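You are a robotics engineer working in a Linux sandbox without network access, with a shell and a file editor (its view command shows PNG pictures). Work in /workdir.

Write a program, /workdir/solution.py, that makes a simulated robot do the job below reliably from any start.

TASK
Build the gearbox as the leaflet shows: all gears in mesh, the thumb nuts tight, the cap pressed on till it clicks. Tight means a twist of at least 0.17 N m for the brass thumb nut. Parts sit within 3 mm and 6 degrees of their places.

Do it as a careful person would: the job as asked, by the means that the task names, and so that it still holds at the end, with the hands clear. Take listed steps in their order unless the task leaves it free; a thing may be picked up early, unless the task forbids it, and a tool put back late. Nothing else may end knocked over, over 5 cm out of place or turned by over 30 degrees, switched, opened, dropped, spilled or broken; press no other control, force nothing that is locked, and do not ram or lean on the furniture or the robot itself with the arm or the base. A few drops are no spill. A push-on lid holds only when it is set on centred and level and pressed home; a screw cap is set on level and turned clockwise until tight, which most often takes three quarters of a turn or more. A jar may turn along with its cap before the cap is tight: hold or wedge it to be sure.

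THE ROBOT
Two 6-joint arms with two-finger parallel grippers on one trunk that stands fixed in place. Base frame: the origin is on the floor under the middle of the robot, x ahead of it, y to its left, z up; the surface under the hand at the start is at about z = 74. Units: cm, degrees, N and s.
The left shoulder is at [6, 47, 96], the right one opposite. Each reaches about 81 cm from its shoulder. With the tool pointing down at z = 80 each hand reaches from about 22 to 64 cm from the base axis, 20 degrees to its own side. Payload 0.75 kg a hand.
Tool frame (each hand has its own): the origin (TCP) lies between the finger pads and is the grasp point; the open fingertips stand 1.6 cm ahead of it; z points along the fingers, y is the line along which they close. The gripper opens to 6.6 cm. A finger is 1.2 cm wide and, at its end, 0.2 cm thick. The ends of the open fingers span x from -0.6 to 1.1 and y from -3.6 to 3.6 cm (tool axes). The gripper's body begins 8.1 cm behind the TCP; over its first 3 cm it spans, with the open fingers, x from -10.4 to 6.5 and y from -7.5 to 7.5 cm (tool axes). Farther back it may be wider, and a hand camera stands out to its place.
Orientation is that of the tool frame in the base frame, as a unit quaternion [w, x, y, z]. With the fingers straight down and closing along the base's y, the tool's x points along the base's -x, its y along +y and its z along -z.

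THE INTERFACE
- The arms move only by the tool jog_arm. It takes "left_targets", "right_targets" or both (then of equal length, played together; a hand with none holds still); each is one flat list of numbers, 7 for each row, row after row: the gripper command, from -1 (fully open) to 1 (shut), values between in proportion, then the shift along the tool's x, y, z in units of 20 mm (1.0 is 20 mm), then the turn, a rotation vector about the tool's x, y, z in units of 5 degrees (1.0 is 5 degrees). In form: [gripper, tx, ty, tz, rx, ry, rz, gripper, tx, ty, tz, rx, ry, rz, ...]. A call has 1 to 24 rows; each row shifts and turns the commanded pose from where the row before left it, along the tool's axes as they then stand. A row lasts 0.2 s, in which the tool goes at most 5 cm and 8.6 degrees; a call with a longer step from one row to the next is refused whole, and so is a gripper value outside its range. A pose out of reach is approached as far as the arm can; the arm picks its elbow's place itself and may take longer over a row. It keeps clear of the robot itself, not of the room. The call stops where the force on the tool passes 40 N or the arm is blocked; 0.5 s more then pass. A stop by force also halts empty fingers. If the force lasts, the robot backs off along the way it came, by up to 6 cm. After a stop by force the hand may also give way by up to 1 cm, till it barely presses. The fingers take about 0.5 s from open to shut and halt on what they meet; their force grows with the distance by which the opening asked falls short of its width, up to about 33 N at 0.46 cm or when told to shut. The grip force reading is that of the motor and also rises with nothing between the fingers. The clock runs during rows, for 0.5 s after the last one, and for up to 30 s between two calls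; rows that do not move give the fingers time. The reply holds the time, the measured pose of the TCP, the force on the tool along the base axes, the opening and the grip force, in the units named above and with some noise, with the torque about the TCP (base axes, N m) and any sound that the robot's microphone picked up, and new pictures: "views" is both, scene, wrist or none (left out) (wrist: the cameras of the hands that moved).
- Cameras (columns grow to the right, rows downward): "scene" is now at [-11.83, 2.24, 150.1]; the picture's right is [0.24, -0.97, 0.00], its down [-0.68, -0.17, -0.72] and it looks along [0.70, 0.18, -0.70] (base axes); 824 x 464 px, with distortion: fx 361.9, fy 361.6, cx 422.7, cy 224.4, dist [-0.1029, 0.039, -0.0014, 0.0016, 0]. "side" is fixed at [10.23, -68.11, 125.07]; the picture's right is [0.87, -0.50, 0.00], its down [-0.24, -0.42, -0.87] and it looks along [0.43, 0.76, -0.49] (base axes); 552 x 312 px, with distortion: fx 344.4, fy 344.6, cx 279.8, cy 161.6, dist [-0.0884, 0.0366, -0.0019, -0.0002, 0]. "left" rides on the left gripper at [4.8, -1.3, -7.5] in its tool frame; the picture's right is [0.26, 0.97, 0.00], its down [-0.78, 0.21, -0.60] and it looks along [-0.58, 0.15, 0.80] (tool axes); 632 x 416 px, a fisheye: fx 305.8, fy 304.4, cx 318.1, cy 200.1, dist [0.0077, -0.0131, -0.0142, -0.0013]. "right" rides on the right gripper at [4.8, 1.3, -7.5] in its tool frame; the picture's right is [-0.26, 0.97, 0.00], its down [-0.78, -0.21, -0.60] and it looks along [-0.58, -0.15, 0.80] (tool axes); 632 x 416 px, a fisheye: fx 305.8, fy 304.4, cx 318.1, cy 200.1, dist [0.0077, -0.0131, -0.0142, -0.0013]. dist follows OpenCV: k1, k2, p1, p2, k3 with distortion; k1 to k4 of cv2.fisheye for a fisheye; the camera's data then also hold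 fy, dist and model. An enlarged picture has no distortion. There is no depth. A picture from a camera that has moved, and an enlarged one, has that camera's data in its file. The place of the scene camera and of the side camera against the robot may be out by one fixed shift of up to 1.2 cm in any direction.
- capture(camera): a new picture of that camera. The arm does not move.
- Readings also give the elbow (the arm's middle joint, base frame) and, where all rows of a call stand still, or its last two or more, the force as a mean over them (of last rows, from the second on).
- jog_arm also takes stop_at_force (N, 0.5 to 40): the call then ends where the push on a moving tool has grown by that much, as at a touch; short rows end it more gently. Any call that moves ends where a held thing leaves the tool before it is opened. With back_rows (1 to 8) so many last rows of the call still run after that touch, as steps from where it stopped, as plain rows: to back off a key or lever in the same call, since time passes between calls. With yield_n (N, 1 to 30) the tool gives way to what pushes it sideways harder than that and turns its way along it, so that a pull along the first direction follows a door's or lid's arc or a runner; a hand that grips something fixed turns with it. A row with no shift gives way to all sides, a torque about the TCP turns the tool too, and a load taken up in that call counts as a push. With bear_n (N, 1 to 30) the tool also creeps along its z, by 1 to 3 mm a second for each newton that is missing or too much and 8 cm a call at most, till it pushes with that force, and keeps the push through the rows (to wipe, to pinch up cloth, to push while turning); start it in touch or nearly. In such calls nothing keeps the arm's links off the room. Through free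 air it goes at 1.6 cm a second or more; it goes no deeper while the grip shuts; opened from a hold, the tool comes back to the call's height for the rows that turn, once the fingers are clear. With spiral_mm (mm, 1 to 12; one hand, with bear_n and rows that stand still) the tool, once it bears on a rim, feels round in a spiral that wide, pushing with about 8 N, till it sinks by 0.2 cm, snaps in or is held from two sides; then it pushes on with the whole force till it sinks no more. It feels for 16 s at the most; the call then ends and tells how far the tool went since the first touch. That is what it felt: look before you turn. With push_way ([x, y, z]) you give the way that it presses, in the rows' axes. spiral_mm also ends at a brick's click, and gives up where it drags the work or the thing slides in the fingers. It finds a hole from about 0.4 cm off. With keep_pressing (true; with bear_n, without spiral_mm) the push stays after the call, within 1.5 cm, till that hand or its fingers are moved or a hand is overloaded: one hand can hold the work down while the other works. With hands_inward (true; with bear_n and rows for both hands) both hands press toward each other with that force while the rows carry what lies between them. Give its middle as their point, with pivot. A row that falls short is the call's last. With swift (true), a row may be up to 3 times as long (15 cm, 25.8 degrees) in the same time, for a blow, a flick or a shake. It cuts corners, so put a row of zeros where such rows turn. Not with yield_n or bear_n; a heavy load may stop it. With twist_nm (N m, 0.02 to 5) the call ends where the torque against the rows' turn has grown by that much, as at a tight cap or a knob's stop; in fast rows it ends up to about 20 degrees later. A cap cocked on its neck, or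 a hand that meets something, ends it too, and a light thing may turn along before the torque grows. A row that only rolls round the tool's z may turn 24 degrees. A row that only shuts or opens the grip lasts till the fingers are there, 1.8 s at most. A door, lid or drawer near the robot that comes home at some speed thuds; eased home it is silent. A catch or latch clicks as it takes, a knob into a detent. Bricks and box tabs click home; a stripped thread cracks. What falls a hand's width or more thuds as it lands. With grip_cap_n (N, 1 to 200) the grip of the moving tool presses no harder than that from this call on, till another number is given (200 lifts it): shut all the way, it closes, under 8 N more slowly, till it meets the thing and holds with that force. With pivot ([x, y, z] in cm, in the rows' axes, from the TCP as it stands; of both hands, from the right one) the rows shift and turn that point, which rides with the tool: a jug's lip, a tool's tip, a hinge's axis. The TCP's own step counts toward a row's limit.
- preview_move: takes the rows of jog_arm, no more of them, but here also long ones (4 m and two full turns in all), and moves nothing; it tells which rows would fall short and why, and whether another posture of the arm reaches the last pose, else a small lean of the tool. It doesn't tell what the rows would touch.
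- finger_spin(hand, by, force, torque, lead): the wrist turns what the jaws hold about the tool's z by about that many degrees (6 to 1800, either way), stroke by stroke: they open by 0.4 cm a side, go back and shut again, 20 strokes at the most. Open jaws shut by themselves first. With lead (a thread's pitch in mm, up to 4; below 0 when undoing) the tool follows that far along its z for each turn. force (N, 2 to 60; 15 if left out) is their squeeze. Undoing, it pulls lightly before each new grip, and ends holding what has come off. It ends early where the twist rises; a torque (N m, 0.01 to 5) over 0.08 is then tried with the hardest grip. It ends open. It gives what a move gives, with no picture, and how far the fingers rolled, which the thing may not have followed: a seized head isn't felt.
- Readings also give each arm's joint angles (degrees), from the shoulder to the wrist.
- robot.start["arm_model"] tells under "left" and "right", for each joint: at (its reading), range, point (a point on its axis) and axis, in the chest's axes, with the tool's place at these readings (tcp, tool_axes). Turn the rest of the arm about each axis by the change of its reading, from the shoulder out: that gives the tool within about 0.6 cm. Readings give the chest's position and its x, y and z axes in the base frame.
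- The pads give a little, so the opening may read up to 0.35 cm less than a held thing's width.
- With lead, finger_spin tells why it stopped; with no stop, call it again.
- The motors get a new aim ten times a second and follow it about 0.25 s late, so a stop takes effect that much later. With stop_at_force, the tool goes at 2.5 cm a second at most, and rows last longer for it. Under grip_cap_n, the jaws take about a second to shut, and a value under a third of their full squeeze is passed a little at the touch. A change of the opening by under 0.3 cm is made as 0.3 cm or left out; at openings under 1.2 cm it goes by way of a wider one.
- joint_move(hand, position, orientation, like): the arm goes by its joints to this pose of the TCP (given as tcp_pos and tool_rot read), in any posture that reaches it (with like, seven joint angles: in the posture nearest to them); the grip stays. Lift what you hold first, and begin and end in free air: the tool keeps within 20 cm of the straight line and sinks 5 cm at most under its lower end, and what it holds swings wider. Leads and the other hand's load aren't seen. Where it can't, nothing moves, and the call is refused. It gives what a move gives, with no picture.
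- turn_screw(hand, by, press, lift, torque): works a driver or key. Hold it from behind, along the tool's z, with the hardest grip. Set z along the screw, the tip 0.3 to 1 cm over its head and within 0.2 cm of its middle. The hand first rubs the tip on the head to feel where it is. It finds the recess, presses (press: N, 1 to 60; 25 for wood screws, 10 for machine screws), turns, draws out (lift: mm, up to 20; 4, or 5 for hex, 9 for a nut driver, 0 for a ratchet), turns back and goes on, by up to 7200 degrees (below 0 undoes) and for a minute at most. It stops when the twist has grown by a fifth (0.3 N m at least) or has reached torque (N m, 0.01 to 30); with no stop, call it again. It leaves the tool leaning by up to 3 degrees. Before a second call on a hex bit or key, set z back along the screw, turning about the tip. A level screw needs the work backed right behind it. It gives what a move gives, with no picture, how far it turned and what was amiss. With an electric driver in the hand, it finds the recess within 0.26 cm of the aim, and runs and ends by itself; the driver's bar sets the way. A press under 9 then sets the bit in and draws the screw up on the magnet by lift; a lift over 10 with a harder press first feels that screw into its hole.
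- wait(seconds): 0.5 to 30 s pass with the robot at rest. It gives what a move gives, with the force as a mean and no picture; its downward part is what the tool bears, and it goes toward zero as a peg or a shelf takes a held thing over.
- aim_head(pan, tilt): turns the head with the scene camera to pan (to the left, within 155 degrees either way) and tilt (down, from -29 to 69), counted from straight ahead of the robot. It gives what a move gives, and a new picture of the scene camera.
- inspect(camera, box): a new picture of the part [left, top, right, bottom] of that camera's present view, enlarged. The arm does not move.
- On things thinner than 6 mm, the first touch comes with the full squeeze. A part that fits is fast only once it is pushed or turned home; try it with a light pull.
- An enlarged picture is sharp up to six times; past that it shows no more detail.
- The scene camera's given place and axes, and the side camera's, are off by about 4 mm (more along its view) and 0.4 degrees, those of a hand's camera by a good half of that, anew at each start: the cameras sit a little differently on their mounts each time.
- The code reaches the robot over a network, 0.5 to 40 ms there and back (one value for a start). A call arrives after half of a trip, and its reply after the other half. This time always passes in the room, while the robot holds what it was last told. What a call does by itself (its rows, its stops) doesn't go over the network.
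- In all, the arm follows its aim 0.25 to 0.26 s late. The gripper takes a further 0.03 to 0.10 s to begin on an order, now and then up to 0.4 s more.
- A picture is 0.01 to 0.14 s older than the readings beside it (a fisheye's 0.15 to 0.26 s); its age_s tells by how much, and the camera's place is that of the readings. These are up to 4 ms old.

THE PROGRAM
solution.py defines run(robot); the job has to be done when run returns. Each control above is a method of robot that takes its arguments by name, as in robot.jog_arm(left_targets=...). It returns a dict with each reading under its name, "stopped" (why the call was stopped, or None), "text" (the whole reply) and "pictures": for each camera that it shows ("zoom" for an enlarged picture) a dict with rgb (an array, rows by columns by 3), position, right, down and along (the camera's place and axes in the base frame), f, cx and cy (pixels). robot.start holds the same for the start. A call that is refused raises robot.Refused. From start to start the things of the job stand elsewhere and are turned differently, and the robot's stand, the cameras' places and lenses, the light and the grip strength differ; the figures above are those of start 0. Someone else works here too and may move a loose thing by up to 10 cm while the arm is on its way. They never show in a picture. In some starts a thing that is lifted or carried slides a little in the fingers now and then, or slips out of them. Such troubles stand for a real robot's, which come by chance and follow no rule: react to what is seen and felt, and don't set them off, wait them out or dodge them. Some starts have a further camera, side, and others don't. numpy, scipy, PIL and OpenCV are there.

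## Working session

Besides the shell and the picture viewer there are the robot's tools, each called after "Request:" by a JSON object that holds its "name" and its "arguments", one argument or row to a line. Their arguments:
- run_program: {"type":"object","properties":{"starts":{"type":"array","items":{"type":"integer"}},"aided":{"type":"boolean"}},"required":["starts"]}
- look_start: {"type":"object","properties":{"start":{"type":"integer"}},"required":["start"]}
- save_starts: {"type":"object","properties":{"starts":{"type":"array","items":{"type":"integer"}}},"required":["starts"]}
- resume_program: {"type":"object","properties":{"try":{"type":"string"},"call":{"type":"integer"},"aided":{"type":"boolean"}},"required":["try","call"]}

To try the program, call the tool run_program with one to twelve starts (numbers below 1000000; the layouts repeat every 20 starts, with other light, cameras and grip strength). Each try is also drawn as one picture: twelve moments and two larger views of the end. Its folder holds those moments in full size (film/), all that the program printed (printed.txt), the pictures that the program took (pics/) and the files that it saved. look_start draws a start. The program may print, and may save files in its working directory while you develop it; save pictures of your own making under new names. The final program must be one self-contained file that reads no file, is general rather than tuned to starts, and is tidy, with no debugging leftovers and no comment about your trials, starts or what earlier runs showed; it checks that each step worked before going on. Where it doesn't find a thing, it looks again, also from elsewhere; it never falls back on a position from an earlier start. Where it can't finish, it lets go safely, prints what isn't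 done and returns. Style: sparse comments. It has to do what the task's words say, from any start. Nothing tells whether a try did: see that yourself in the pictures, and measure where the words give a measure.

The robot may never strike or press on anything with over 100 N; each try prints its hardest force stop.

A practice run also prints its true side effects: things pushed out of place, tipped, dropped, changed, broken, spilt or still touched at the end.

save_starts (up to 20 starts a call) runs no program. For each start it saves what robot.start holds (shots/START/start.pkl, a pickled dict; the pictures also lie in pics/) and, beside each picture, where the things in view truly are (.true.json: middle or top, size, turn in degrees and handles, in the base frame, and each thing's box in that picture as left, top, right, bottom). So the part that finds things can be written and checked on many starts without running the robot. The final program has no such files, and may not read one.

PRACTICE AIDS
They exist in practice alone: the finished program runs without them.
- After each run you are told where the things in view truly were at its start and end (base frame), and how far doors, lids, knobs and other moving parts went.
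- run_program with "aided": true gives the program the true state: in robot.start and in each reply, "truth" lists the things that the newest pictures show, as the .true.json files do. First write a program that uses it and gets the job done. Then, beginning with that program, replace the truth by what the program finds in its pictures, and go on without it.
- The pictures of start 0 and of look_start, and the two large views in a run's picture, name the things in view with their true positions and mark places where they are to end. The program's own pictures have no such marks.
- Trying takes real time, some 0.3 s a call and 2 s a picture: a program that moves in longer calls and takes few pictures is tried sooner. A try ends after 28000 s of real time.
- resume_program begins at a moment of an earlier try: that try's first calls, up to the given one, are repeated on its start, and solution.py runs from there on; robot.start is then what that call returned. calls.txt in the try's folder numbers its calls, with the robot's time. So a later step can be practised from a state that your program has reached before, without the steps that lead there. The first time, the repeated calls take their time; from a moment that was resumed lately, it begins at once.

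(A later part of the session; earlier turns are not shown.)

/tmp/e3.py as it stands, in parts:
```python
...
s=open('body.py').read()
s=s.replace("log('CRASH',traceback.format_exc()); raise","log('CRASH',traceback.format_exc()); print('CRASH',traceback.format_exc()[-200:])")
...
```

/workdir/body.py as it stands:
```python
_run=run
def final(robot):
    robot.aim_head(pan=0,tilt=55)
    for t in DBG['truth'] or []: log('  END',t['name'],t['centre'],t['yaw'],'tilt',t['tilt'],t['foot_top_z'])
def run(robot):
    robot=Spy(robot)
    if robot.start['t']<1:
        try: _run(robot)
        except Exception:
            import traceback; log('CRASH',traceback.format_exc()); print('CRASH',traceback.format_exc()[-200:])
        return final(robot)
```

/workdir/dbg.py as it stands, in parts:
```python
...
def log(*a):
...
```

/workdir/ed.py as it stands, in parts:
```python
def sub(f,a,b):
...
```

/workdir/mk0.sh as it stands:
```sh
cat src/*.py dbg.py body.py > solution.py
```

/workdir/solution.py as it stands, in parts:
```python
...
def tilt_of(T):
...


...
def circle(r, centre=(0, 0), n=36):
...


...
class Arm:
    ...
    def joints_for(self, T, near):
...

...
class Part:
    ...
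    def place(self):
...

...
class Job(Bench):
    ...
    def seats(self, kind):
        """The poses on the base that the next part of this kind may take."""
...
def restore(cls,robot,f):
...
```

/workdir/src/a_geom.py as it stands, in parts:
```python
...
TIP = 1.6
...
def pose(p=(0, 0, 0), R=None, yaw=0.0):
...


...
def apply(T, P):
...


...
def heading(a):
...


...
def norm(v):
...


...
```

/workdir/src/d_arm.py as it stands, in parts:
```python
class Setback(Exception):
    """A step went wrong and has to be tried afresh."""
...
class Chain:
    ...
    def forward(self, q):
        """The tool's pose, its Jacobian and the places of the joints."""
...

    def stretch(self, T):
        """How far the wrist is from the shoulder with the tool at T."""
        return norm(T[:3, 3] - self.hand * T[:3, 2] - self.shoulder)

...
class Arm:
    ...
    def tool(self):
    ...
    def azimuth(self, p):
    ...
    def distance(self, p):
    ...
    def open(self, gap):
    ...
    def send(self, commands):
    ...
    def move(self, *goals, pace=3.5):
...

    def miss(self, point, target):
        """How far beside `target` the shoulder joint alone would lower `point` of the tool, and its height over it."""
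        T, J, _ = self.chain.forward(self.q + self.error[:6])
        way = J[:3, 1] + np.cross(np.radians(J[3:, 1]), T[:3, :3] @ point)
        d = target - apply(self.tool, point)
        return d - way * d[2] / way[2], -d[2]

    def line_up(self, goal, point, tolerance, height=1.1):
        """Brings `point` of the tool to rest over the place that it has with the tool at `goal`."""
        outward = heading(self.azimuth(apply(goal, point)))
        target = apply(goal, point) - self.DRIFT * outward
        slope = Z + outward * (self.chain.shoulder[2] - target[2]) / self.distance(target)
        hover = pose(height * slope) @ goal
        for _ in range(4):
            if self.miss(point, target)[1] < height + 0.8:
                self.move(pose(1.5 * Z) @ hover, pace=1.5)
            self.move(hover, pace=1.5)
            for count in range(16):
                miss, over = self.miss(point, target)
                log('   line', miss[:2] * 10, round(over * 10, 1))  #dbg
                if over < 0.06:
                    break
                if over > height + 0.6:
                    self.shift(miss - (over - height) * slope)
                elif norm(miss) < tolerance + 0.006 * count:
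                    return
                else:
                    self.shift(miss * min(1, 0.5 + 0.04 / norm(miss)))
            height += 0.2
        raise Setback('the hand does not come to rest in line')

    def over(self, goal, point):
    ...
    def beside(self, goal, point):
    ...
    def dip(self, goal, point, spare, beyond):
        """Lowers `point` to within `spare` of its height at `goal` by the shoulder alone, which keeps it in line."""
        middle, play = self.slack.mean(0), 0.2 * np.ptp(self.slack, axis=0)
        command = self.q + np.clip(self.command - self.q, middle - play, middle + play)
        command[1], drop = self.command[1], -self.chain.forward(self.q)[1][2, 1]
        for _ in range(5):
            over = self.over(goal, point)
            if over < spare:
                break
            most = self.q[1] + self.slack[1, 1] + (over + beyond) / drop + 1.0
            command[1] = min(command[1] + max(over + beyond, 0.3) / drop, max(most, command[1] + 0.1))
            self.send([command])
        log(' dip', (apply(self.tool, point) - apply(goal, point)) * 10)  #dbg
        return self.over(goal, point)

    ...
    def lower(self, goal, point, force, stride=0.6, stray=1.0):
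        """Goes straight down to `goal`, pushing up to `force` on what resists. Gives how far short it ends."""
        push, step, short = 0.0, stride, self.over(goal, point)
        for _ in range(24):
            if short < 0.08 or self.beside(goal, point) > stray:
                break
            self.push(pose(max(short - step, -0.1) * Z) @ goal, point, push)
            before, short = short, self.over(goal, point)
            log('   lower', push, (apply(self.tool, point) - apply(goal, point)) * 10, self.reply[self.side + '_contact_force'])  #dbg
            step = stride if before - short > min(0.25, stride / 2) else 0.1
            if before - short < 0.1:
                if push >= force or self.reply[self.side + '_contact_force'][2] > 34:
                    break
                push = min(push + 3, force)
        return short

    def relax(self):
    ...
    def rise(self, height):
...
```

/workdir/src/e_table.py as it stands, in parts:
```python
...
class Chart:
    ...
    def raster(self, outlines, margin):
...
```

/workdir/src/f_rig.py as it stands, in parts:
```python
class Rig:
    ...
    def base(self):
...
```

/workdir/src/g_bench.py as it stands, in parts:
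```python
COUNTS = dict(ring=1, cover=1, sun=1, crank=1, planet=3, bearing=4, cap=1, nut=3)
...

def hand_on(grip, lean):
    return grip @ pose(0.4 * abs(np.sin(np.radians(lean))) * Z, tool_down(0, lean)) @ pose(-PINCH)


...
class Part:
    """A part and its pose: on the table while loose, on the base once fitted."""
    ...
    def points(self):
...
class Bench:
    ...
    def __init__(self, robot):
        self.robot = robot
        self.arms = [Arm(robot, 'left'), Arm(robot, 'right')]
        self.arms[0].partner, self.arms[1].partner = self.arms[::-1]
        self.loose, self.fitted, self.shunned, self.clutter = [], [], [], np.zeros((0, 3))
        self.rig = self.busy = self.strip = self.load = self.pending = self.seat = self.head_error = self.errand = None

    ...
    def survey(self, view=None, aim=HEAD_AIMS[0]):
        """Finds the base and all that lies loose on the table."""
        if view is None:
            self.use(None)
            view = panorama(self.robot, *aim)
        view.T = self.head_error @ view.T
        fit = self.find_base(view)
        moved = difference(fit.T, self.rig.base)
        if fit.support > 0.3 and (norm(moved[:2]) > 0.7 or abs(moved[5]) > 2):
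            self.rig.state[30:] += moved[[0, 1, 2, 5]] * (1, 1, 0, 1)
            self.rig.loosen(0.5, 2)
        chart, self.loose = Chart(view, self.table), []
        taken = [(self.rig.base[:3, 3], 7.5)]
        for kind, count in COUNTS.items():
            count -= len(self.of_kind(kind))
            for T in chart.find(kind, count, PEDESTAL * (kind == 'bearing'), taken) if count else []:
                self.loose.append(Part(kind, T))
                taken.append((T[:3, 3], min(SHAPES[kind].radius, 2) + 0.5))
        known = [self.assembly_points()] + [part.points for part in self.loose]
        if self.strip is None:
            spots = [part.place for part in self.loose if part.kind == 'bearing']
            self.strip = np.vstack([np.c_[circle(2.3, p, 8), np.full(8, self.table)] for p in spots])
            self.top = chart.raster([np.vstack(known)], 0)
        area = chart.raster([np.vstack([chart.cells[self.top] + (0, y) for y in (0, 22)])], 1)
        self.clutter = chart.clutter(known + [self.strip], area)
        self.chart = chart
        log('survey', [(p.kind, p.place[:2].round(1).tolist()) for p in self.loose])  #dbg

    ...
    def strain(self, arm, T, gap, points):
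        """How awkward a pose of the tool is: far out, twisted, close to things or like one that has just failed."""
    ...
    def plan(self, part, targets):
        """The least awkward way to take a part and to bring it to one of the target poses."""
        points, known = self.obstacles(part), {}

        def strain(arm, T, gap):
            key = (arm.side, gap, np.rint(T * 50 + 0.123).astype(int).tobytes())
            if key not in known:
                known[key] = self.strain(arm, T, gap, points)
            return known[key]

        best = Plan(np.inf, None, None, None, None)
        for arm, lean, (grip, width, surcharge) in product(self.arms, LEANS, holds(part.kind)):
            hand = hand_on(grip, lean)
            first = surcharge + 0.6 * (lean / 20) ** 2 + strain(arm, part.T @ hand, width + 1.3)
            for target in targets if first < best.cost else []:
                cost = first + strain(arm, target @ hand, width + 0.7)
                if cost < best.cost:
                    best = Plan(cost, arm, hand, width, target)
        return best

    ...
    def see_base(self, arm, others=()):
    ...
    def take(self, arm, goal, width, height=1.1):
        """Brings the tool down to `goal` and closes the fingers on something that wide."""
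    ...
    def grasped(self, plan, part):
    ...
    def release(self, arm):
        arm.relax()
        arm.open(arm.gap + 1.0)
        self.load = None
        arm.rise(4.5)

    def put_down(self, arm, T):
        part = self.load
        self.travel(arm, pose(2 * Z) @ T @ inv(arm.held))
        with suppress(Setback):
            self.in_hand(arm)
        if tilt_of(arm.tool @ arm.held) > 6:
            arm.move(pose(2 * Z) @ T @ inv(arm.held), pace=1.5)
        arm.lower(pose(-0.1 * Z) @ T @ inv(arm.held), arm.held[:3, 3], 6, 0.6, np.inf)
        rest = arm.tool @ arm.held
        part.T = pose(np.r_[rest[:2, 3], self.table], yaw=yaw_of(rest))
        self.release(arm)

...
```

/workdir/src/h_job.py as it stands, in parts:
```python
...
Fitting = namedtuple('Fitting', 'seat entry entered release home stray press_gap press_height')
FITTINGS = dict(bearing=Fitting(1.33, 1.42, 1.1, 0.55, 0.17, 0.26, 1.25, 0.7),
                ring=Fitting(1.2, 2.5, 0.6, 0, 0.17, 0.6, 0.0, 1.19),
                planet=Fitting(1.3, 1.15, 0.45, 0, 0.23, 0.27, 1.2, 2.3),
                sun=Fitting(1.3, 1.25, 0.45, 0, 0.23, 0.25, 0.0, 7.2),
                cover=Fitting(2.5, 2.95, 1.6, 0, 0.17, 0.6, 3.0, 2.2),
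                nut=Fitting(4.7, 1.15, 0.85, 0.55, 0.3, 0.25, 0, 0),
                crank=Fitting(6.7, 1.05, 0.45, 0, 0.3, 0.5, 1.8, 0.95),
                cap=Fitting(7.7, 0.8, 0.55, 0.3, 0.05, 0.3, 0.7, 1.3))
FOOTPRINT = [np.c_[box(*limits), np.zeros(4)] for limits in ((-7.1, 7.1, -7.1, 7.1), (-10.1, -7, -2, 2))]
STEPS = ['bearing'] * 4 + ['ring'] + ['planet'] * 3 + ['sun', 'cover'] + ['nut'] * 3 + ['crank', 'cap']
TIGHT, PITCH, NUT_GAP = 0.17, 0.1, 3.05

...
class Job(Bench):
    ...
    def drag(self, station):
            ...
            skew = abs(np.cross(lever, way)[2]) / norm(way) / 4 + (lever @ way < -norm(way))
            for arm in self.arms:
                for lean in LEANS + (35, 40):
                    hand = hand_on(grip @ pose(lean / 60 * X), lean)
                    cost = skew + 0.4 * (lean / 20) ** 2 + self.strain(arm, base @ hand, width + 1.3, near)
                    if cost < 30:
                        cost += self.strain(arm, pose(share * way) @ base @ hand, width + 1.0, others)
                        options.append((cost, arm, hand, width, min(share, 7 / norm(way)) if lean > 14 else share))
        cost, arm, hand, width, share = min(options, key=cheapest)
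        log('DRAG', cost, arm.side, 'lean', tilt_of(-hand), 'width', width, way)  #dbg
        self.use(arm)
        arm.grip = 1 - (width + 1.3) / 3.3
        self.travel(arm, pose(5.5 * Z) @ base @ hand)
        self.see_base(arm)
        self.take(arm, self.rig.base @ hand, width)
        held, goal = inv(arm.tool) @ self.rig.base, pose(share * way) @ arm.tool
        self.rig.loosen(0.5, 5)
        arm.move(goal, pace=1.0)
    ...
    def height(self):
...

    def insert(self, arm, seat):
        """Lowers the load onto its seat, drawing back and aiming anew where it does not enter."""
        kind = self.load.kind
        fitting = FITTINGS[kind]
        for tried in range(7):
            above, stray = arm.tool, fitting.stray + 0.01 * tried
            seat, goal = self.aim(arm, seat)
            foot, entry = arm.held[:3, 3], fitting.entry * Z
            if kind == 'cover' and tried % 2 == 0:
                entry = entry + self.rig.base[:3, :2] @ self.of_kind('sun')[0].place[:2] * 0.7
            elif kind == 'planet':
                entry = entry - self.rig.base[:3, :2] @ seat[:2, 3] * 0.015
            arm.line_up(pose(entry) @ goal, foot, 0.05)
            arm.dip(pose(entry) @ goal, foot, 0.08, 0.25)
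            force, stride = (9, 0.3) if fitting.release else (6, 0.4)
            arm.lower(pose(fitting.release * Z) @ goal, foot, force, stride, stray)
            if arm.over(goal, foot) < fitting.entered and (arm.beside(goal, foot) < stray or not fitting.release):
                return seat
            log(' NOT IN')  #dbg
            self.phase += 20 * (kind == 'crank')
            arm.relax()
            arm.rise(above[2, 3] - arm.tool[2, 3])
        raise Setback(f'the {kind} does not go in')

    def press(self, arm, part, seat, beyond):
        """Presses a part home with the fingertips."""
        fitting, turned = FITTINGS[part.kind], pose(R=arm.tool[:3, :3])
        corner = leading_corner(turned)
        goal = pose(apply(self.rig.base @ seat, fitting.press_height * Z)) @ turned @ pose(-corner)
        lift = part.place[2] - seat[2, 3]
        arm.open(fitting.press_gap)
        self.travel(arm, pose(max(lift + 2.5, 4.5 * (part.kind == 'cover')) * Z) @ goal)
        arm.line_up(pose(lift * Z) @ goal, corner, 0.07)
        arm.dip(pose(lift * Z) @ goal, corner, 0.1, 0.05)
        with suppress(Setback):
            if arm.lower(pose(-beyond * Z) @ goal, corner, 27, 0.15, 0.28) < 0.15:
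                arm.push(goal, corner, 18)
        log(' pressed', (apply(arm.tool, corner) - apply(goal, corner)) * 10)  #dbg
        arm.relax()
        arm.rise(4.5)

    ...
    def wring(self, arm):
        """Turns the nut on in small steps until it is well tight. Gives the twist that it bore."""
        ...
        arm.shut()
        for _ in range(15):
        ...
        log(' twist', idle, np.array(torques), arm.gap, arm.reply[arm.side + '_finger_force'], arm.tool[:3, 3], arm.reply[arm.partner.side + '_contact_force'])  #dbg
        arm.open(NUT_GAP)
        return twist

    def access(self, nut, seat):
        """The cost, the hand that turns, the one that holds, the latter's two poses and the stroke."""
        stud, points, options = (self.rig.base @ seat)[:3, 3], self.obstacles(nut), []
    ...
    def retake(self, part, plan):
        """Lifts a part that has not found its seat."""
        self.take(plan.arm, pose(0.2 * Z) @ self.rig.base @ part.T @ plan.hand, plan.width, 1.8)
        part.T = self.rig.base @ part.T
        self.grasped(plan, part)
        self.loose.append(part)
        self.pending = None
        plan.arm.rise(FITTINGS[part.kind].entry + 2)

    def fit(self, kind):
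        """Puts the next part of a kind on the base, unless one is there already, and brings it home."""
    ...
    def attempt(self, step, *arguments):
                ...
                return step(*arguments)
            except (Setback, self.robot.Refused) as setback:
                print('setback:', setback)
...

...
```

```bash
cd /workdir; cat src/e_table.py src/c_view.py
```

```text
def opened(mask, rows, columns):
    return cv2.morphologyEx(np.uint8(mask), cv2.MORPH_OPEN, np.ones((rows, columns), np.uint8))


class Chart:
    """A picture of the table redrawn as seen from straight above."""
    CELL, CORNER, SIZE = 0.25, np.array([18.0, -60.0]), (230, 480)
    # hue and its tolerance, least and most saturation, least and most brightness against the table
    TINTS = dict(base=(0, 180, 0, 0.2, 0.3, 0.92), ring=(222, 22, 0.25, 1, 0.3, 9), cover=(0, 180, 0, 0.18, 1.0, 9),
                 sun=(44, 14, 0.62, 1, 0.3, 9), planet=(19, 12, 0.4, 1, 0.3, 9), crank=(0, 14, 0.25, 1, 0.5, 9),
                 bearing=(0, 16, 0.27, 1, 0.55, 9), cap=(130, 40, 0.2, 1, 0.3, 9), nut=(39, 16, 0.66, 1, 0.3, 9))

    def __init__(self, view, table):
        self.view, self.table = view, table
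        self.cells = np.moveaxis(np.indices(self.SIZE), 0, -1) * self.CELL + self.CORNER
        self.smooth = cv2.GaussianBlur(view.rgb, (0, 0), 1.0)
        self.wood = np.median(self.colours(0)[60:160, 160:360].reshape(-1, 3), 0)
        self.leaflet = self.behind_leaflets()
        bare = self.tinted(0, 38, 13, 0.11, 0.62, 0.5, 1.25) | self.tinted(0, 0, 180, 0, 0.2, 0.93, 1.25)
        labels = cv2.connectedComponents(opened(bare & ~self.leaflet, 5, 5), connectivity=4)[1]
        self.bare = labels == np.bincount(labels[60:160, 160:360].ravel(), minlength=2)[1:].argmax() + 1

    def colours(self, height):
        uv = self.view.project(np.dstack([self.cells, np.full(self.SIZE, self.table + height)]))
        return cv2.remap(self.smooth, np.float32(uv), None, cv2.INTER_LINEAR)

    def tinted(self, height, hue, tolerance, pale, vivid, dark, bright):
        balanced = np.float32(self.colours(height) / self.wood * (1, 0.89, 0.71))
        h, s, v = cv2.split(cv2.cvtColor(balanced, cv2.COLOR_RGB2HSV))
        return (np.abs(wrap(h - hue)) <= tolerance) & (s >= pale) & (s <= vivid) & (v > dark) & (v < bright)

    def behind_leaflets(self):
        """The cells beyond the long thin shadows at the leaflets' feet."""
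        dark = np.uint8(self.tinted(0, 0, 180, 0, 1, 0.01, 0.45) & (self.cells[..., 0] > 48))
        lines = cv2.HoughLinesP(dark - opened(dark, 8, 8), 1, np.pi / 360, 60, minLineLength=72, maxLineGap=5)
        feet = np.zeros(self.SIZE, np.uint8)
        for u0, v0, u1, v1 in [] if lines is None else lines.reshape(-1, 4):
            if abs(v1 - v0) < 0.2 * abs(u1 - u0):
                more = np.array([u1 - u0, v1 - v0]) / np.hypot(u1 - u0, v1 - v0) * 30
                cv2.line(feet, np.int32((u0, v0) - more).tolist(), np.int32((u1, v1) + more).tolist(), 1)
        return np.maximum.accumulate(feet) > 0

    def at(self, grid, points):
        cell = np.rint((points - self.CORNER) / self.CELL).astype(int).clip(0, np.array(self.SIZE) - 1)
        return grid[cell[..., 0], cell[..., 1]]

    def raster(self, outlines, margin):
        mask = np.zeros(self.SIZE, np.uint8)
        for outline in outlines:
            hull = cv2.convexHull(np.int32((np.asarray(outline)[:, :2] - self.CORNER)[:, ::-1] / self.CELL))
            cv2.fillPoly(mask, [hull], 1)
            cv2.polylines(mask, [hull], True, 1, int(2 * margin / self.CELL) + 1)
        return mask > 0

    def clutter(self, known, area):
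        """Points on the highest things that would fit the patches which no `known` points explain."""
        eye = self.view.T[:3, 3]
        shadows = [np.vstack([P, eye + (P - eye) * (self.table - eye[2]) / (P[:, 2:] - eye[2])]) for P in known]
        patch = opened(~self.bare & ~self.leaflet & ~self.raster(shadows, 1.3) & area, 7, 7)
        points, standing = [np.zeros((0, 3))], patch > 0
        for height in np.arange(1, 16, 2.0):
            k = (eye[2] - self.table) / (eye[2] - self.table - height)
            cell = np.float32((eye[:2] + (self.cells - eye[:2]) * k - self.CORNER) / self.CELL)
            standing &= cv2.remap(patch, cell[..., 1], cell[..., 0], cv2.INTER_NEAREST) > 0
            cells = self.cells[::4, ::4][standing[::4, ::4]]
            points.append(np.c_[cells, np.full(len(cells), self.table + height + 0.5)])
        feet = self.cells[:, ::6][np.diff(self.leaflet[:, ::6], axis=0, prepend=False)]
        points += [np.c_[feet + (0.35 * height, 0), np.full(len(feet), self.table + height)] for height in range(1, 30, 2)]
        return np.vstack(points)

    def candidates(self, kind, foot, taken):
        """Middles of the patches that have the part's colour and size, the likeliest first."""
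        shape = SHAPES[kind]
        mask = np.float32(self.tinted(foot + min(shape.height, 1.2), *self.TINTS[kind]))
        n = int((1.3 * shape.radius + 1) / self.CELL)
        r = np.hypot(*np.indices((2 * n + 1, 2 * n + 1)) - n) / n
        score = cv2.GaussianBlur(cv2.filter2D(mask, -1, (1 - 2 * r ** 2) * (r < 1) / n ** 2), (0, 0), 1.5)
        peaks = (score == cv2.dilate(score, np.ones((n | 1, n | 1), np.uint8))) & (score > 0.02)
        rim = (r > 0.75) & (r < 1)
        peaks &= (cv2.filter2D(np.float32(self.bare), -1, rim / rim.sum()) > (0.08 if foot else 0.4)) & ~self.leaflet
        for centre, radius in taken:
            peaks &= np.linalg.norm(self.cells - centre[:2], axis=2) > radius
        ranked = sorted(zip(self.cells[peaks], score[peaks]), key=lambda peak: -peak[1])
        return [(np.r_[p, self.table + foot], s) for p, s in ranked]

    def find(self, kind, count, foot=0.0, taken=()):
        """Poses of up to `count` upright parts of one kind, outside the circles `taken`."""
        shape, period, fits, found = SHAPES[kind], PERIODS[kind], [], []
        for p, tint in self.candidates(kind, foot, taken)[:2 * count + 5]:
            guesses = [pose(p, yaw=a) @ pose(-shape.middle) for a in np.arange(0, max(period, 1), min(6, period / 4) or 1)]
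            view = self.view.crop(p + Z * shape.height / 2, shape.radius + shape.height / 2 + 2.5)
            sigma = [1, 1, 1 if kind == 'base' else 0.01, 0.3, 0.3, 5 if period else 0.01]
            fit = view.locate(alone(kind), guesses, 2.2 if shape.radius > 2 else 1.2, sigma, level=True)
            fits.append((fit.support + 0.3 * min(tint, 0.5), fit.T))
        for quality, T in sorted(fits, key=lambda fit: -fit[0]):
            if quality > 0.55 and all(norm(T[:3, 3] - other[:3, 3]) > 1.5 for other in found):
                found.append(T)
        return found[:count]

def best_of(fits):
    return max(fits, key=lambda fit: fit.support, default=Fit(np.eye(4), 0.0, np.zeros((6, 6))))


def camera_pose(picture):
    axes = np.column_stack([picture['right'], picture['down'], picture['along']])
    return pose(picture['position'], Rotation.from_matrix(axes).as_matrix())


def enlarge(robot, camera, lens, middle, half):
    """An enlarged picture `half` to either side of `middle`, both given in the plane 1 cm before the camera."""
    size = np.array(lens['rgb'].shape[1::-1])
    ends = np.array([[middle[0] + k * half, middle[1], 1] for k in (-1, 1)])
    K = np.array([[lens['f'], 0, lens['cx']], [0, lens.get('fy', lens['f']), lens['cy']], [0, 0, 1.0]])
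    if lens.get('model') == 'fisheye':
        uv = cv2.fisheye.distortPoints(ends[None, :, :2].copy(), K, np.array(lens['dist'], float))[0]
    else:
        uv = cv2.projectPoints(ends, np.zeros(3), np.zeros(3), K, np.array(lens.get('dist', np.zeros(5)), float))[0][:, 0]
    extent = np.array([np.clip(abs(uv[1, 0] - uv[0, 0]) / 2, 25, size[0] / 2), 6])
    centre = np.clip(uv.mean(0), extent, size - extent)
    return robot.inspect(camera=camera, box=np.r_[centre - extent, centre + extent].astype(int).tolist())['pictures']['zoom']


def panorama(robot, pan, tilt):
    """The whole work area in one large picture, pieced together from enlargements of the head camera."""
    lens = robot.aim_head(pan=pan, tilt=tilt)['pictures']['scene']
    f, size = 1700.0, np.array([2100, 800])
    total, weight = np.zeros((*size[::-1], 3), np.float32), np.zeros((*size[::-1], 1), np.float32)
    for middle in [(x, y) for x in (0, -0.4, 0.4) for y in (-0.113, 0.113)]:
        tile = enlarge(robot, 'scene', lens, middle, 0.225)
        k = f / tile['f']
        M = np.array([[k, 0, size[0] / 2 - k * tile['cx']], [0, k, size[1] / 2 - k * tile['cy']]])
        share = np.minimum.outer(*[np.minimum(np.arange(n), np.arange(n)[::-1]) for n in tile['rgb'].shape[:2]])
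        image = cv2.warpAffine(np.float32(tile['rgb']), M, size, flags=cv2.INTER_CUBIC, borderMode=cv2.BORDER_REPLICATE)
        share = cv2.warpAffine(np.float32(share), M, size)[..., None]
        total, weight = total + image * share, weight + share
    rgb = np.uint8((total / np.maximum(weight, 1e-3)).clip(0, 255))
    return View(rgb, f, size / 2, camera_pose(tile))


class View:
    """An enlarged (pinhole) picture and the pose of its camera."""

    def __init__(self, rgb, f, centre, T):
        self.rgb, self.f, self.centre, self.T = rgb, f, np.array(centre, float), T
        self.size = np.array(self.rgb.shape[1::-1])
        self.image = cv2.GaussianBlur(np.float32(self.rgb / 255.0) ** 0.75 * 255, (0, 0), 0.8)
        self.masked = np.zeros(self.rgb.shape[:2], np.uint8)

    def crop(self, point, radius):
        uv, half = self.project(point), radius * self.f / norm(point - self.T[:3, 3]) + 20
        lo = np.clip(uv - half, 0, self.size - 16).astype(int)
        hi = np.clip(uv + half, lo + 16, self.size).astype(int)
        return View(self.rgb[lo[1]:hi[1], lo[0]:hi[0]], self.f, self.centre - lo, self.T)

    def project(self, P):
        Q = apply(inv(self.T), P)
        return self.centre + self.f * Q[..., :2] / np.maximum(Q[..., 2:], 0.5)

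    def on_level(self, uv, z):
        ray = self.T[:3, :3] @ np.r_[(np.asarray(uv) - self.centre) / self.f, 1]
        return self.T[:3, 3] + ray * (z - self.T[2, 3]) / ray[2]

    def cover(self, solids, T, margin):
        """Leaves out what lies behind these solids."""
        for solid in solids:
            outline = cv2.convexHull(np.int32(self.project(apply(T, solid.corners)).clip(-9000, 9000)))
            cv2.fillPoly(self.masked, [outline], 1)
            cv2.polylines(self.masked, [outline], True, 1, int(2 * margin * self.f / 10) + 1)

    def shows(self, uv, margin=4):
        ok = ((uv > margin) & (uv < self.size - 1 - margin)).all(1)
        cell = np.rint(uv[ok]).astype(int)
        ok[ok] = self.masked[cell[:, 1], cell[:, 0]] == 0
        return ok

    def visible(self, parts, T, others=()):
        """Edge points and tangents, in the frame T, of `parts` (shape, pose in T) that the camera sees."""
        eye = apply(inv(T), self.T[:3, 3])
        found = []
        for shape, S in parts:
            P, D = shape.edges(apply(inv(S), eye))
            found.append(np.c_[apply(S, P), D @ S[:3, :3].T])
        found = np.vstack(found)
        found = found[self.shows(self.project(apply(T, found[:, :3])))]
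        for shape, S in list(parts) + [(shape, inv(T) @ W) for shape, W in others]:
            found = found[~shape.hides(apply(inv(S), found[:, :3]), apply(inv(S), eye))]
        return found[:, :3], found[:, 3:]

    def normals(self, P, D, T):
        uv = self.project(apply(T, P))
        d = self.project(apply(T, P + 0.01 * D)) - uv
        return uv, d[:, ::-1] * [1, -1] / (np.hypot(*d.T)[:, None] + 1e-9)

    def profiles(self, uv, normal, reach):
        """Colour contrast across each edge point, from -reach to reach pixels."""
        line = uv[:, None] + np.arange(-reach - 1, reach + 2)[None, :, None] * normal[:, None]
        along = (normal[:, ::-1] * [1, -1])[:, None]
        colour = sum(cv2.remap(self.image, np.float32(line + k * along), None, cv2.INTER_LINEAR,
                               borderMode=cv2.BORDER_REPLICATE) for k in (-1.5, 0, 1.5)) / 3
        return np.linalg.norm(colour[:, 2:] - colour[:, :-2], axis=2) / 2

    def nearest_edges(self, uv, normal, reach):
        g = self.profiles(uv, normal, reach + 1)
        left, mid, right = g[:, :-2], g[:, 1:-1], g[:, 2:]
        place = np.arange(-reach, reach + 1) + ((left - right) / np.minimum(2 * (left - 2 * mid + right), -1e-6)).clip(-1, 1)
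        strength = (mid >= left) * (mid > right) * mid ** 2 / (mid ** 2 + 6 ** 2)
        best = np.argmax(strength * np.exp(-(place / reach) ** 2 * 1.5), 1)
        rows = np.arange(len(uv))
        return place[rows, best], strength[rows, best]

    def edge_maps(self, blur):
        """For eight directions, how near each pixel is to a sharp edge facing that way."""
        gx, gy = cv2.Sobel(self.image, -1, 1, 0) / 8, cv2.Sobel(self.image, -1, 0, 1) / 8
        xx, xy, yy = (gx * gx).sum(2), (gx * gy).sum(2), (gy * gy).sum(2)
        power, angle = xx + yy, np.arctan2(2 * xy, xx - yy)
        strength = power / (power + 7 ** 2) * (self.masked == 0)
        maps = []
        for k in range(8):
            m = np.float32(strength * np.maximum(np.cos(angle - k * np.pi / 4), 0) ** 2)
            m = cv2.dilate(m, np.ones((blur, blur), np.uint8))
            maps.append(cv2.GaussianBlur(m, (0, 0), blur / 2) - 0.5 * cv2.blur(m, (6 * blur + 1, 6 * blur + 1)))
        return np.array(maps)

    def search(self, parts, guesses, reach, others=(), level=False, keep=3):
        """The best poses found by sliding each guess up to `reach` cm across the picture."""
        scale = self.f / norm(guesses[0][:3, 3] - self.T[:3, 3])
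        stride = int(np.clip(round(reach * scale / 18), 2, 4))
        maps = self.edge_maps(stride + 1 | 1)
        span = int(reach * scale / stride + 1)
        pad = span * stride + 2
        maps = np.pad(maps, ((0, 0), (pad, pad), (pad, pad)))
        ranked = []
        for T in guesses:
            P, D = self.visible(parts, T, others)
            if len(P) < 12:
                continue
            uv, normal = self.normals(P, D, T)
            facing = np.rint(np.arctan2(normal[:, 1], normal[:, 0]) / np.pi * 8).astype(int) % 8
            score = np.zeros((2 * span + 1, 2 * span + 1), np.float32)
            for k, (u, v) in zip(facing, np.rint(uv).astype(int) + 2):
                score += maps[k, v:v + 2 * span * stride + 1:stride, u:u + 2 * span * stride + 1:stride]
            score /= len(P) + 10
            middle = apply(T, P.mean(0))
            for _ in range(2):
                v, u = np.unravel_index(score.argmax(), score.shape)
                shift = (np.array([u, v]) - span) * stride
                if level:
                    move = pose(self.on_level(self.project(middle) + shift, middle[2]) - middle)
                else:
                    move = self.T @ nudge(np.degrees([0, 0, 0, -shift[1], shift[0], 0]) / self.f) @ inv(self.T)
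                ranked.append((score[v, u], move @ T))
                score[max(v - 2, 0):v + 3, max(u - 2, 0):u + 3] = -1
        return [T for _, T in sorted(ranked, key=lambda item: -item[0])[:keep]]

    def refine(self, parts, T, sigma, others=(), prior=None, reaches=(9, 6, 4, 3, 2)):
        """Fits the edges to the picture, held to `prior` by `sigma`. The support is the share of edges found."""
        prior = T if prior is None else prior
        stiffness = np.diag(1 / np.asarray(sigma, float) ** 2)
        for i, reach in enumerate(reaches):
            if i % 2 == 0:
                P, D = self.visible(parts, T, others)
            if len(P) < 12:
                return Fit(T, 0.0, np.zeros((6, 6)))
            uv, normal = self.normals(P, D, T)
            miss, strength = self.nearest_edges(uv, normal, reach)
            J = np.column_stack([((self.project(apply(T @ nudge(e), P)) - uv) * normal).sum(1) * 1e3
                                 for e in np.eye(6) * 1e-3])
            away, step = offset(inv(prior) @ T), np.zeros(6)
            for _ in range(4):
                w = strength / (1 + ((miss - J @ step) / (0.25 * reach)) ** 2) ** 2 * 40 / max(len(P), 120)
                step = np.linalg.solve(J.T @ (J * w[:, None]) + stiffness, J.T @ (w * miss) - stiffness @ away)
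            T = T @ nudge(step)
        return Fit(T, np.sum(strength * np.exp(-(miss - J @ step) ** 2 / 1.5)) / (len(P) + 5), J.T @ (J * w[:, None]))

    def locate(self, parts, guesses, reach, sigma, others=(), level=False, keep=3):
        return best_of(self.refine(parts, T, sigma, others) for T in self.search(parts, guesses, reach, others, level, keep))
```

```bash
cd /workdir; cat ed.py; python3 - <<'E'
from ed import sub
# --- arm: gentle where stiff, stop at a click
sub('d_arm.py','''    def miss(self, point, target):''','''    def give(self):
        """How far the tool yields upward to each newton."""
        return np.degrees(self.chain.forward(self.q)[1][2] ** 2 / self.STIFFNESS).sum() / 100

    def miss(self, point, target):''')
sub('d_arm.py','''            self.move(hover, pace=1.5)
            for count''','''            self.move(hover, pace=min(1.5, 15 * self.give()))
            for count''')
sub('d_arm.py','''            command[1] = min(command[1] + max(over + beyond, 0.3) / drop, max(most, command[1] + 0.1))
            self.send([command])
''','''            step = min(max(over + beyond, 0.3) / drop, max(most - command[1], 0.1))
            rows = max(int(step * drop / self.give() / 9), 1)
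            self.send([command + np.eye(6)[1] * step * (k + 1) / rows for k in range(rows)])
            command[1] += step
''')
sub('d_arm.py','''        push, step, short = 0.0, stride, self.over(goal, point)
        for _ in range(24):
            if short < 0.08 or self.beside(goal, point) > stray:''','''        push, step, short, clicks = 0.0, stride, self.over(goal, point), self.clicks
        for _ in range(24):
            if short < 0.08 or self.beside(goal, point) > stray or self.clicks > clicks:''')
sub('d_arm.py','''"""Goes straight down to `goal`, pushing up to `force` on what resists. Gives how far short it ends."""''',
 '''"""Goes straight down to `goal` or to a click, pushing up to `force` on what resists. Gives how far short it ends."""''')
# --- bench
sub('g_bench.py','''        arm.relax()
        arm.open(arm.gap + 1.0)
        self.load = None
''','''        self.load = None
        arm.relax()
        arm.open(arm.gap + 1.0)
''')
sub('g_bench.py','''            first = surcharge + 0.6 * (lean / 20) ** 2 + strain(arm, part.T @ hand, width + 1.3)
''','''            depth = min(part.shape.layers[-1].z1 - grip[2, 3], 1.8)
            first = surcharge + 0.6 * (lean / 20) ** 2 + strain(arm, part.T @ hand, width + 1.3)
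            first += 4 * max(depth * abs(arm.slope(part.place) @ (part.T @ hand)[:3, 1]) - 0.65, 0)
''')
sub('d_arm.py','''    def stretch(self, T):
        return self.chain.stretch(pose(-self.error[12:]) @ T)
''','''    def slope(self, p):
        """The way that the shoulder alone raises the point p, for each cm of height."""
        return Z + heading(self.azimuth(p)) * (self.chain.shoulder[2] - p[2]) / self.distance(p)

    def stretch(self, T):
        return self.chain.stretch(pose(-self.error[12:]) @ T)
''')
sub('d_arm.py','''        outward = heading(self.azimuth(apply(goal, point)))
        target = apply(goal, point) - self.DRIFT * outward
        slope = Z + outward * (self.chain.shoulder[2] - target[2]) / self.distance(target)
        hover = pose(height * slope) @ goal
''','''        target = apply(goal, point) - self.DRIFT * heading(self.azimuth(apply(goal, point)))
        slope = self.slope(target)
        hover = pose(height * slope) @ goal
''')
# --- job
sub('h_job.py','bearing=Fitting(1.33, 1.42, 1.1, 0.55, 0.17, 0.26,','bearing=Fitting(1.33, 1.42, 1.1, 0.55, 0.17, 0.5,')
sub('h_job.py','nut=Fitting(4.7, 1.15, 0.85, 0.55, 0.3, 0.25,','nut=Fitting(4.7, 1.15, 0.85, 0.55, 0.3, 0.27,')
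sub('h_job.py','cap=Fitting(7.7, 0.8, 0.55, 0.3, 0.05, 0.3,','cap=Fitting(7.7, 0.8, 0.55, 0.3, 0.05, 0.45,')
sub('h_job.py','''            arm.lower(pose(fitting.release * Z) @ goal, foot, force, stride, stray)
''','''            with suppress(Setback):
                arm.lower(pose(fitting.release * Z) @ goal, foot, force, stride, stray)
''')
sub('h_job.py','''            arm.relax()
            arm.rise(above[2, 3] - arm.tool[2, 3])
        raise Setback(f'the {kind} does not go in')
''','''            if not self.draw_back(arm, above[2, 3] - arm.tool[2, 3]):
                return seat
        raise Setback(f'the {kind} does not go in')
''')
sub('h_job.py','''    def insert(self, arm, seat):''','''    def draw_back(self, arm, height):
        """Lifts the load off the base. A push fit that brings the base along is set down again, and False is given."""
        low = arm.tool
        arm.relax()
        arm.rise(height)
        try:
            if self.load.kind in PUSH_FITS:
                self.see_base(arm, [(self.load.shape, arm.tool @ arm.held)])
        except Setback:
            log(' STUCK')  #dbg
            arm.lower(low, arm.held[:3, 3], 6, 0.6, np.inf)
            return False
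        return True

    def insert(self, arm, seat):''')
sub('h_job.py','''TIGHT, PITCH''','''PUSH_FITS = ('bearing', 'cap')
TIGHT, PITCH''')
sub('h_job.py','''        self.take(plan.arm, pose(0.2 * Z) @ self.rig.base @ part.T @ plan.hand, plan.width, 1.8)
        part.T = self.rig.base @ part.T
        self.grasped(plan, part)
        self.loose.append(part)
        self.pending = None
        plan.arm.rise(FITTINGS[part.kind].entry + 2)
''','''        self.take(plan.arm, pose(0.2 * Z) @ self.rig.base @ part.T @ plan.hand, plan.width, 1.8)
        self.grasped(plan, Part(part.kind, self.rig.base @ part.T))
        self.load.origin = part.origin
        if not self.draw_back(plan.arm, FITTINGS[part.kind].entry + 2):
            self.release(plan.arm)
            raise Setback(f'the {part.kind} sticks')
        self.loose.append(self.load)
''')
sub('h_job.py','''            if arm.lower(pose(-beyond * Z) @ goal, corner, 27, 0.15, 0.28) < 0.15:
''','''            if arm.lower(pose(-beyond * Z) @ goal, corner, 27, 0.15, 0.28) < 0.15 and self.heard == self.clicks:
''')
sub('h_job.py','''            arm.open(NUT_GAP)
            helper.send([pressing])
''','''            arm.open(NUT_GAP)
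            if arm.tool[2, 3] - TIP < stud[2] + 0.45:
                arm.move(pose(0.5 * Z) @ arm.tool)
            helper.send([pressing])
''')
E
grep -n "def retake" -A14 src/h_job.py
```

```text
def sub(f,a,b):
    f='/workdir/src/'+f if '/' not in f else f
    s=open(f).read(); assert s.count(a)==1,(f,a,s.count(a)); open(f,'w').write(s.replace(a,b))
420:    def retake(self, part, plan):
421-        """Lifts a part that has not found its seat."""
422-        self.take(plan.arm, pose(0.2 * Z) @ self.rig.base @ part.T @ plan.hand, plan.width, 1.8)
423-        self.grasped(plan, Part(part.kind, self.rig.base @ part.T))
424-        self.load.origin = part.origin
425-        if not self.draw_back(plan.arm, FITTINGS[part.kind].entry + 2):
426-            self.release(plan.arm)
427-            raise Setback(f'the {part.kind} sticks')
428-        self.loose.append(self.load)
429-
430-    def fit(self, kind):
431-        """Puts the next part of a kind on the base, unless one is there already, and brings it home."""
432-        entered, home = FITTINGS[kind].entered, FITTINGS[kind].home
433-        if sum(part.kind == kind for part in self.loose + self.fitted) == COUNTS[kind]:
434-            self.pending = None
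```

```bash
cd /workdir; python3 - <<'E'
from ed import sub
sub('g_bench.py','''            depth = min(part.shape.layers[-1].z1 - grip[2, 3], 1.8)
''','')
sub('g_bench.py','''            first += 4 * max(depth * abs(arm.slope(part.place) @ (part.T @ hand)[:3, 1]) - 0.65, 0)
''','''            first += 4 * max(depth(part.shape, grip) * abs(arm.slope(part.place) @ (part.T @ hand)[:3, 1]) - 0.65, 0)
''')
sub('g_bench.py','''def hand_on(grip, lean):''','''def depth(shape, grip):
    """How far the fingertips come down beside a part on their last, slanting stretch."""
    near = np.linalg.norm(shape.points[:, :2] - grip[:2, 3], axis=1) < 1.5
    return min(shape.points[near, 2].max() - grip[2, 3], 1.8)


def hand_on(grip, lean):''')
E
cat t25.py; cat dev.py | head -30
```

```text
import sys,os,time,glob
os.chdir('/tmp')
sys.path.insert(0,'/workdir')
import solution as S, numpy as np
class R:
    Refused=Exception
f=sorted(glob.glob('/workdir/runs/040_start142/cp_*'))[-1]
job=S.restore(S.Job,R(),f); job.shunned=[]
crank=[p for p in job.loose if p.kind=='crank'][0]
t=time.time(); plan=job.plan(crank,[job.rig.base@s for s in job.seats('crank')]); print(plan.cost,plan.width,time.time()-t)
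t=time.time()
for cost,targets in job.free_spots(crank,job.rig.base[:3,3]):
    plan=job.plan(crank,targets); print(round(cost,2),round(plan.cost,2),plan.width,plan.target[:2,3],time.time()-t)
import pickle, json, glob, sys, os, time
for f in [f[9:] for f in sorted(glob.glob('/workdir/src/*.py'))]: exec(open('/workdir/'+f).read())
np.set_printoptions(suppress=True,linewidth=200,precision=2)
def loadpic(f):
    if f.endswith('.pkl'): p=pickle.load(open(f,'rb'))[0]
    else:
        p=json.load(open(f[:-4]+'.json')); p['rgb']=cv2.imread(f)[:,:,::-1].copy()
    return View(p['rgb'],p['f'],(p['cx'],p['cy']),camera_pose(p))
def darkmask(v):
    m=np.uint8(cv2.GaussianBlur(v.rgb,(0,0),2).max(2)<48)
    m=cv2.morphologyEx(m,cv2.MORPH_OPEN,np.ones((9,9),np.uint8))
    n,l,st,_=cv2.connectedComponentsWithStats(m)
    for i in range(1,n):
        if st[i,4]>8000: v.masked|=np.uint8(l==i)
    v.masked=cv2.dilate(v.masked,np.ones((15,15),np.uint8))
def draw(v,parts,T,others=(),im=None,s=1,col=None):
    if im is None: im=cv2.resize(v.rgb[:,:,::-1],None,fx=s,fy=s,interpolation=cv2.INTER_CUBIC).copy()
    P,D=v.visible(parts,T,others)
    if len(P)==0: return im
    uv,n=v.normals(P,D,T); m,st=v.nearest_edges(uv,n,2)
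    for (u,w),a,b in zip(uv,m,st):
        cv2.circle(im,(int(((u+.5)*s-.5)*16),int(((w+.5)*s-.5)*16)),16,col or ((0,255,0) if abs(a)<1 and b>.4 else (255,0,255)),-1,cv2.LINE_AA,4)
    return im
def tile(ims,cols,out,maxw=1900):
    h=max(i.shape[0] for i in ims); w=max(i.shape[1] for i in ims); rows=(len(ims)+cols-1)//cols
    M=np.zeros((rows*h,cols*w,3),np.uint8)
    for k,i in enumerate(ims):
        r,c=divmod(k,cols); M[r*h:r*h+i.shape[0],c*w:c*w+i.shape[1]]=i
    if M.shape[1]>maxw: M=cv2.resize(M,None,fx=maxw/M.shape[1],fy=maxw/M.shape[1],interpolation=cv2.INTER_AREA)
    cv2.imwrite(out,M)
```

```bash
cd /workdir; sh mk0.sh; cat > t26.py <<'E'
import sys,os,time,glob
os.chdir('/tmp')
sys.path.insert(0,'/workdir')
import solution as S, numpy as np
class R:
    Refused=Exception
for run,cp,kind in [('042_start169','0503_planet','sun'),('042_start169','0606_cover','nut'),('042_start169','0938_nut','crank'),('042_start169','0979_crank','cap'),('042_start169','0333_bearing','ring'),('042_start169','0558_sun','cover'),('042_start169','0106_base','bearing'),('042_start169','0368_ring','planet')]:
    job=S.restore(S.Job,R(),'/workdir/runs/%s/cp_%s.pkl'%(run,cp)); job.shunned=[]
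    for part in [p for p in job.loose if p.kind==kind][:2]:
        t=time.time(); plan=job.plan(part,[job.rig.base@s for s in job.seats(kind)])
        T=part.T@plan.hand; arm=plan.arm
        arm.q=arm.joints_for(T,arm.q)
        print(kind,part.place.round(1),round(plan.cost,2),arm.side,'lean',round(S.tilt_of(-plan.hand)),'sidelong',round(abs(arm.slope(part.place)@T[:3,1]),2),'slope',round(S.norm(arm.slope(part.place)[:2]),2),'give',round(arm.give(),3),round(time.time()-t,1),'s')
E
python3 t26.py
```

```text
sun [26.8 33.4 74. ] 1.26 left lean 7 sidelong 0.3 slope 0.89 give 0.037 0.1 s
nut [ 35.1 -14.4  74.2] 0.12 right lean 7 sidelong 0.03 slope 0.5 give 0.102 0.2 s
nut [35.7 14.8 74.2] 0.23 left lean 7 sidelong 0.15 slope 0.5 give 0.106 0.2 s
crank [44.7 37.6 74.2] 1.55 left lean 7 sidelong 0.04 slope 0.55 give 0.087 0.1 s
cap [30.9 14.3 74.2] 4.54 left lean 14 sidelong 0.2 slope 0.53 give 0.093 0.2 s
ring [47.8 26.9 74. ] 3.33 left lean 14 sidelong 0.1 slope 0.47 give 0.117 0.5 s
cover [ 52.8 -14.9  74.2] 0.45 right lean 7 sidelong 0.19 slope 0.38 give 0.16 0.0 s
bearing [ 28.2 -10.8  75.2] 0.31 right lean 0 sidelong 0.01 slope 0.49 give 0.096 0.3 s
bearing [27.6 -5.4 75.2] 0.31 right lean 0 sidelong 0.02 slope 0.44 give 0.117 0.4 s
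planet [27.7  1.  74. ] 0.22 right lean 0 sidelong 0.01 slope 0.42 give 0.148 0.3 s
planet [28.1  9.1 74. ] 0.34 left lean 7 sidelong 0.03 slope 0.5 give 0.107 0.2 s
```

```bash
cd /workdir; python3 - <<'E'
from ed import sub
sub('h_job.py','''        cost, arm, hand, width, share = min(options, key=cheapest)
''','''        if not options:
            raise Setback('the base is out of reach')
        cost, arm, hand, width, share = min(options, key=cheapest)
''')
sub('g_bench.py','''            self.strip = np.vstack([np.c_''','''            if not spots:
                raise Setback('the bearings are not to be seen')
            self.strip = np.vstack([np.c_''')
sub('h_job.py','''            except (Setback, self.robot.Refused) as setback:''','''            except (Setback, self.robot.Refused, np.linalg.LinAlgError) as setback:''')
E
grep -n "head_error" src/*.py
```

```text
src/g_bench.py:88:        self.rig = self.busy = self.strip = self.load = self.pending = self.seat = self.head_error = self.errand = None
src/g_bench.py:142:        self.head_error = self.rig.base @ inv(self.find_base(view).T)
src/g_bench.py:165:        view, sigma = view.crop(base[:3, 3], 24), [1, 1, 1 if self.head_error is None else 0.1, 0.3, 0.3, 5]
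src/g_bench.py:176:        view.T = self.head_error @ view.T
src/h_job.py:472:                    if self.head_error is not None:
```

```bash
cd /workdir; python3 - <<'E'
from ed import sub
sub('g_bench.py','''        if self.strip is None:
            spots = [part.place for part in self.loose if part.kind == 'bearing']
            if not spots:
                raise Setback('the bearings are not to be seen')
            self.strip = np.vstack([np.c_[circle(2.3, p, 8), np.full(8, self.table)] for p in spots])
            self.top = chart.raster([np.vstack(known)], 0)
''','''        stand = [np.r_[p, self.table] for part in self.loose if part.kind == 'bearing' for p in circle(2.3, part.place, 8)]
        if len(stand) > len(self.strip):
            self.strip = np.array(stand)
        if self.top is None:
            self.top = chart.raster([np.vstack(known)], 0)
''')
sub('g_bench.py','''        self.loose, self.fitted, self.shunned, self.clutter = [], [], [], np.zeros((0, 3))
        self.rig = self.busy = self.strip = self.load''','''        self.loose, self.fitted, self.shunned = [], [], []
        self.clutter = self.strip = np.zeros((0, 3))
        self.rig = self.busy = self.top = self.load''')
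sub('e_table.py','''        for outline in outlines:
            hull''','''        for outline in filter(len, outlines):
            hull''')
E
sh mk0.sh; cat > t27.py <<'E'
import sys,os,time,glob
os.chdir('/tmp')
sys.path.insert(0,'/workdir')
import solution as S, numpy as np
class R:
    Refused=Exception
job=S.restore(S.Job,R(),'/workdir/runs/042_start169/cp_0106_base.pkl')
old=job.strip; v=job.chart.view; job.head_error=np.eye(4)
job.strip=np.zeros((0,3)); job.top=None
t=time.time(); job.survey(v); print(time.time()-t,[(p.kind,p.place.round(1).tolist()) for p in job.loose], job.strip.shape, old.shape, np.abs(job.strip.mean(0)-old.mean(0)), len(job.clutter))
S.COUNTS['bearing']=0; job.strip=np.zeros((0,3)); job.survey(v); print(len(job.loose),job.strip.shape,len(job.clutter))
E
python3 t27.py; cp -r src bak/src_043
```

```text
3.9250245094299316 [('ring', [47.8, 26.9, 74.0]), ('cover', [52.9, -15.0, 74.0]), ('sun', [26.8, 33.4, 74.0]), ('crank', [36.9, 33.5, 74.0]), ('planet', [27.7, 1.0, 74.0]), ('planet', [28.1, 9.1, 74.0]), ('planet', [31.8, 21.2, 74.0]), ('bearing', [28.2, -10.8, 75.2]), ('bearing', [27.6, -5.4, 75.2]), ('bearing', [28.9, -16.2, 75.2]), ('bearing', [29.6, -21.5, 75.2]), ('cap', [30.9, 14.3, 74.0]), ('nut', [35.2, -14.4, 74.0]), ('nut', [35.8, 14.8, 74.0]), ('nut', [42.6, -23.7, 74.0])] (32, 3) (32, 3) [0.02 0.01 0.03] 1526
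11 (0, 3) 1615
```

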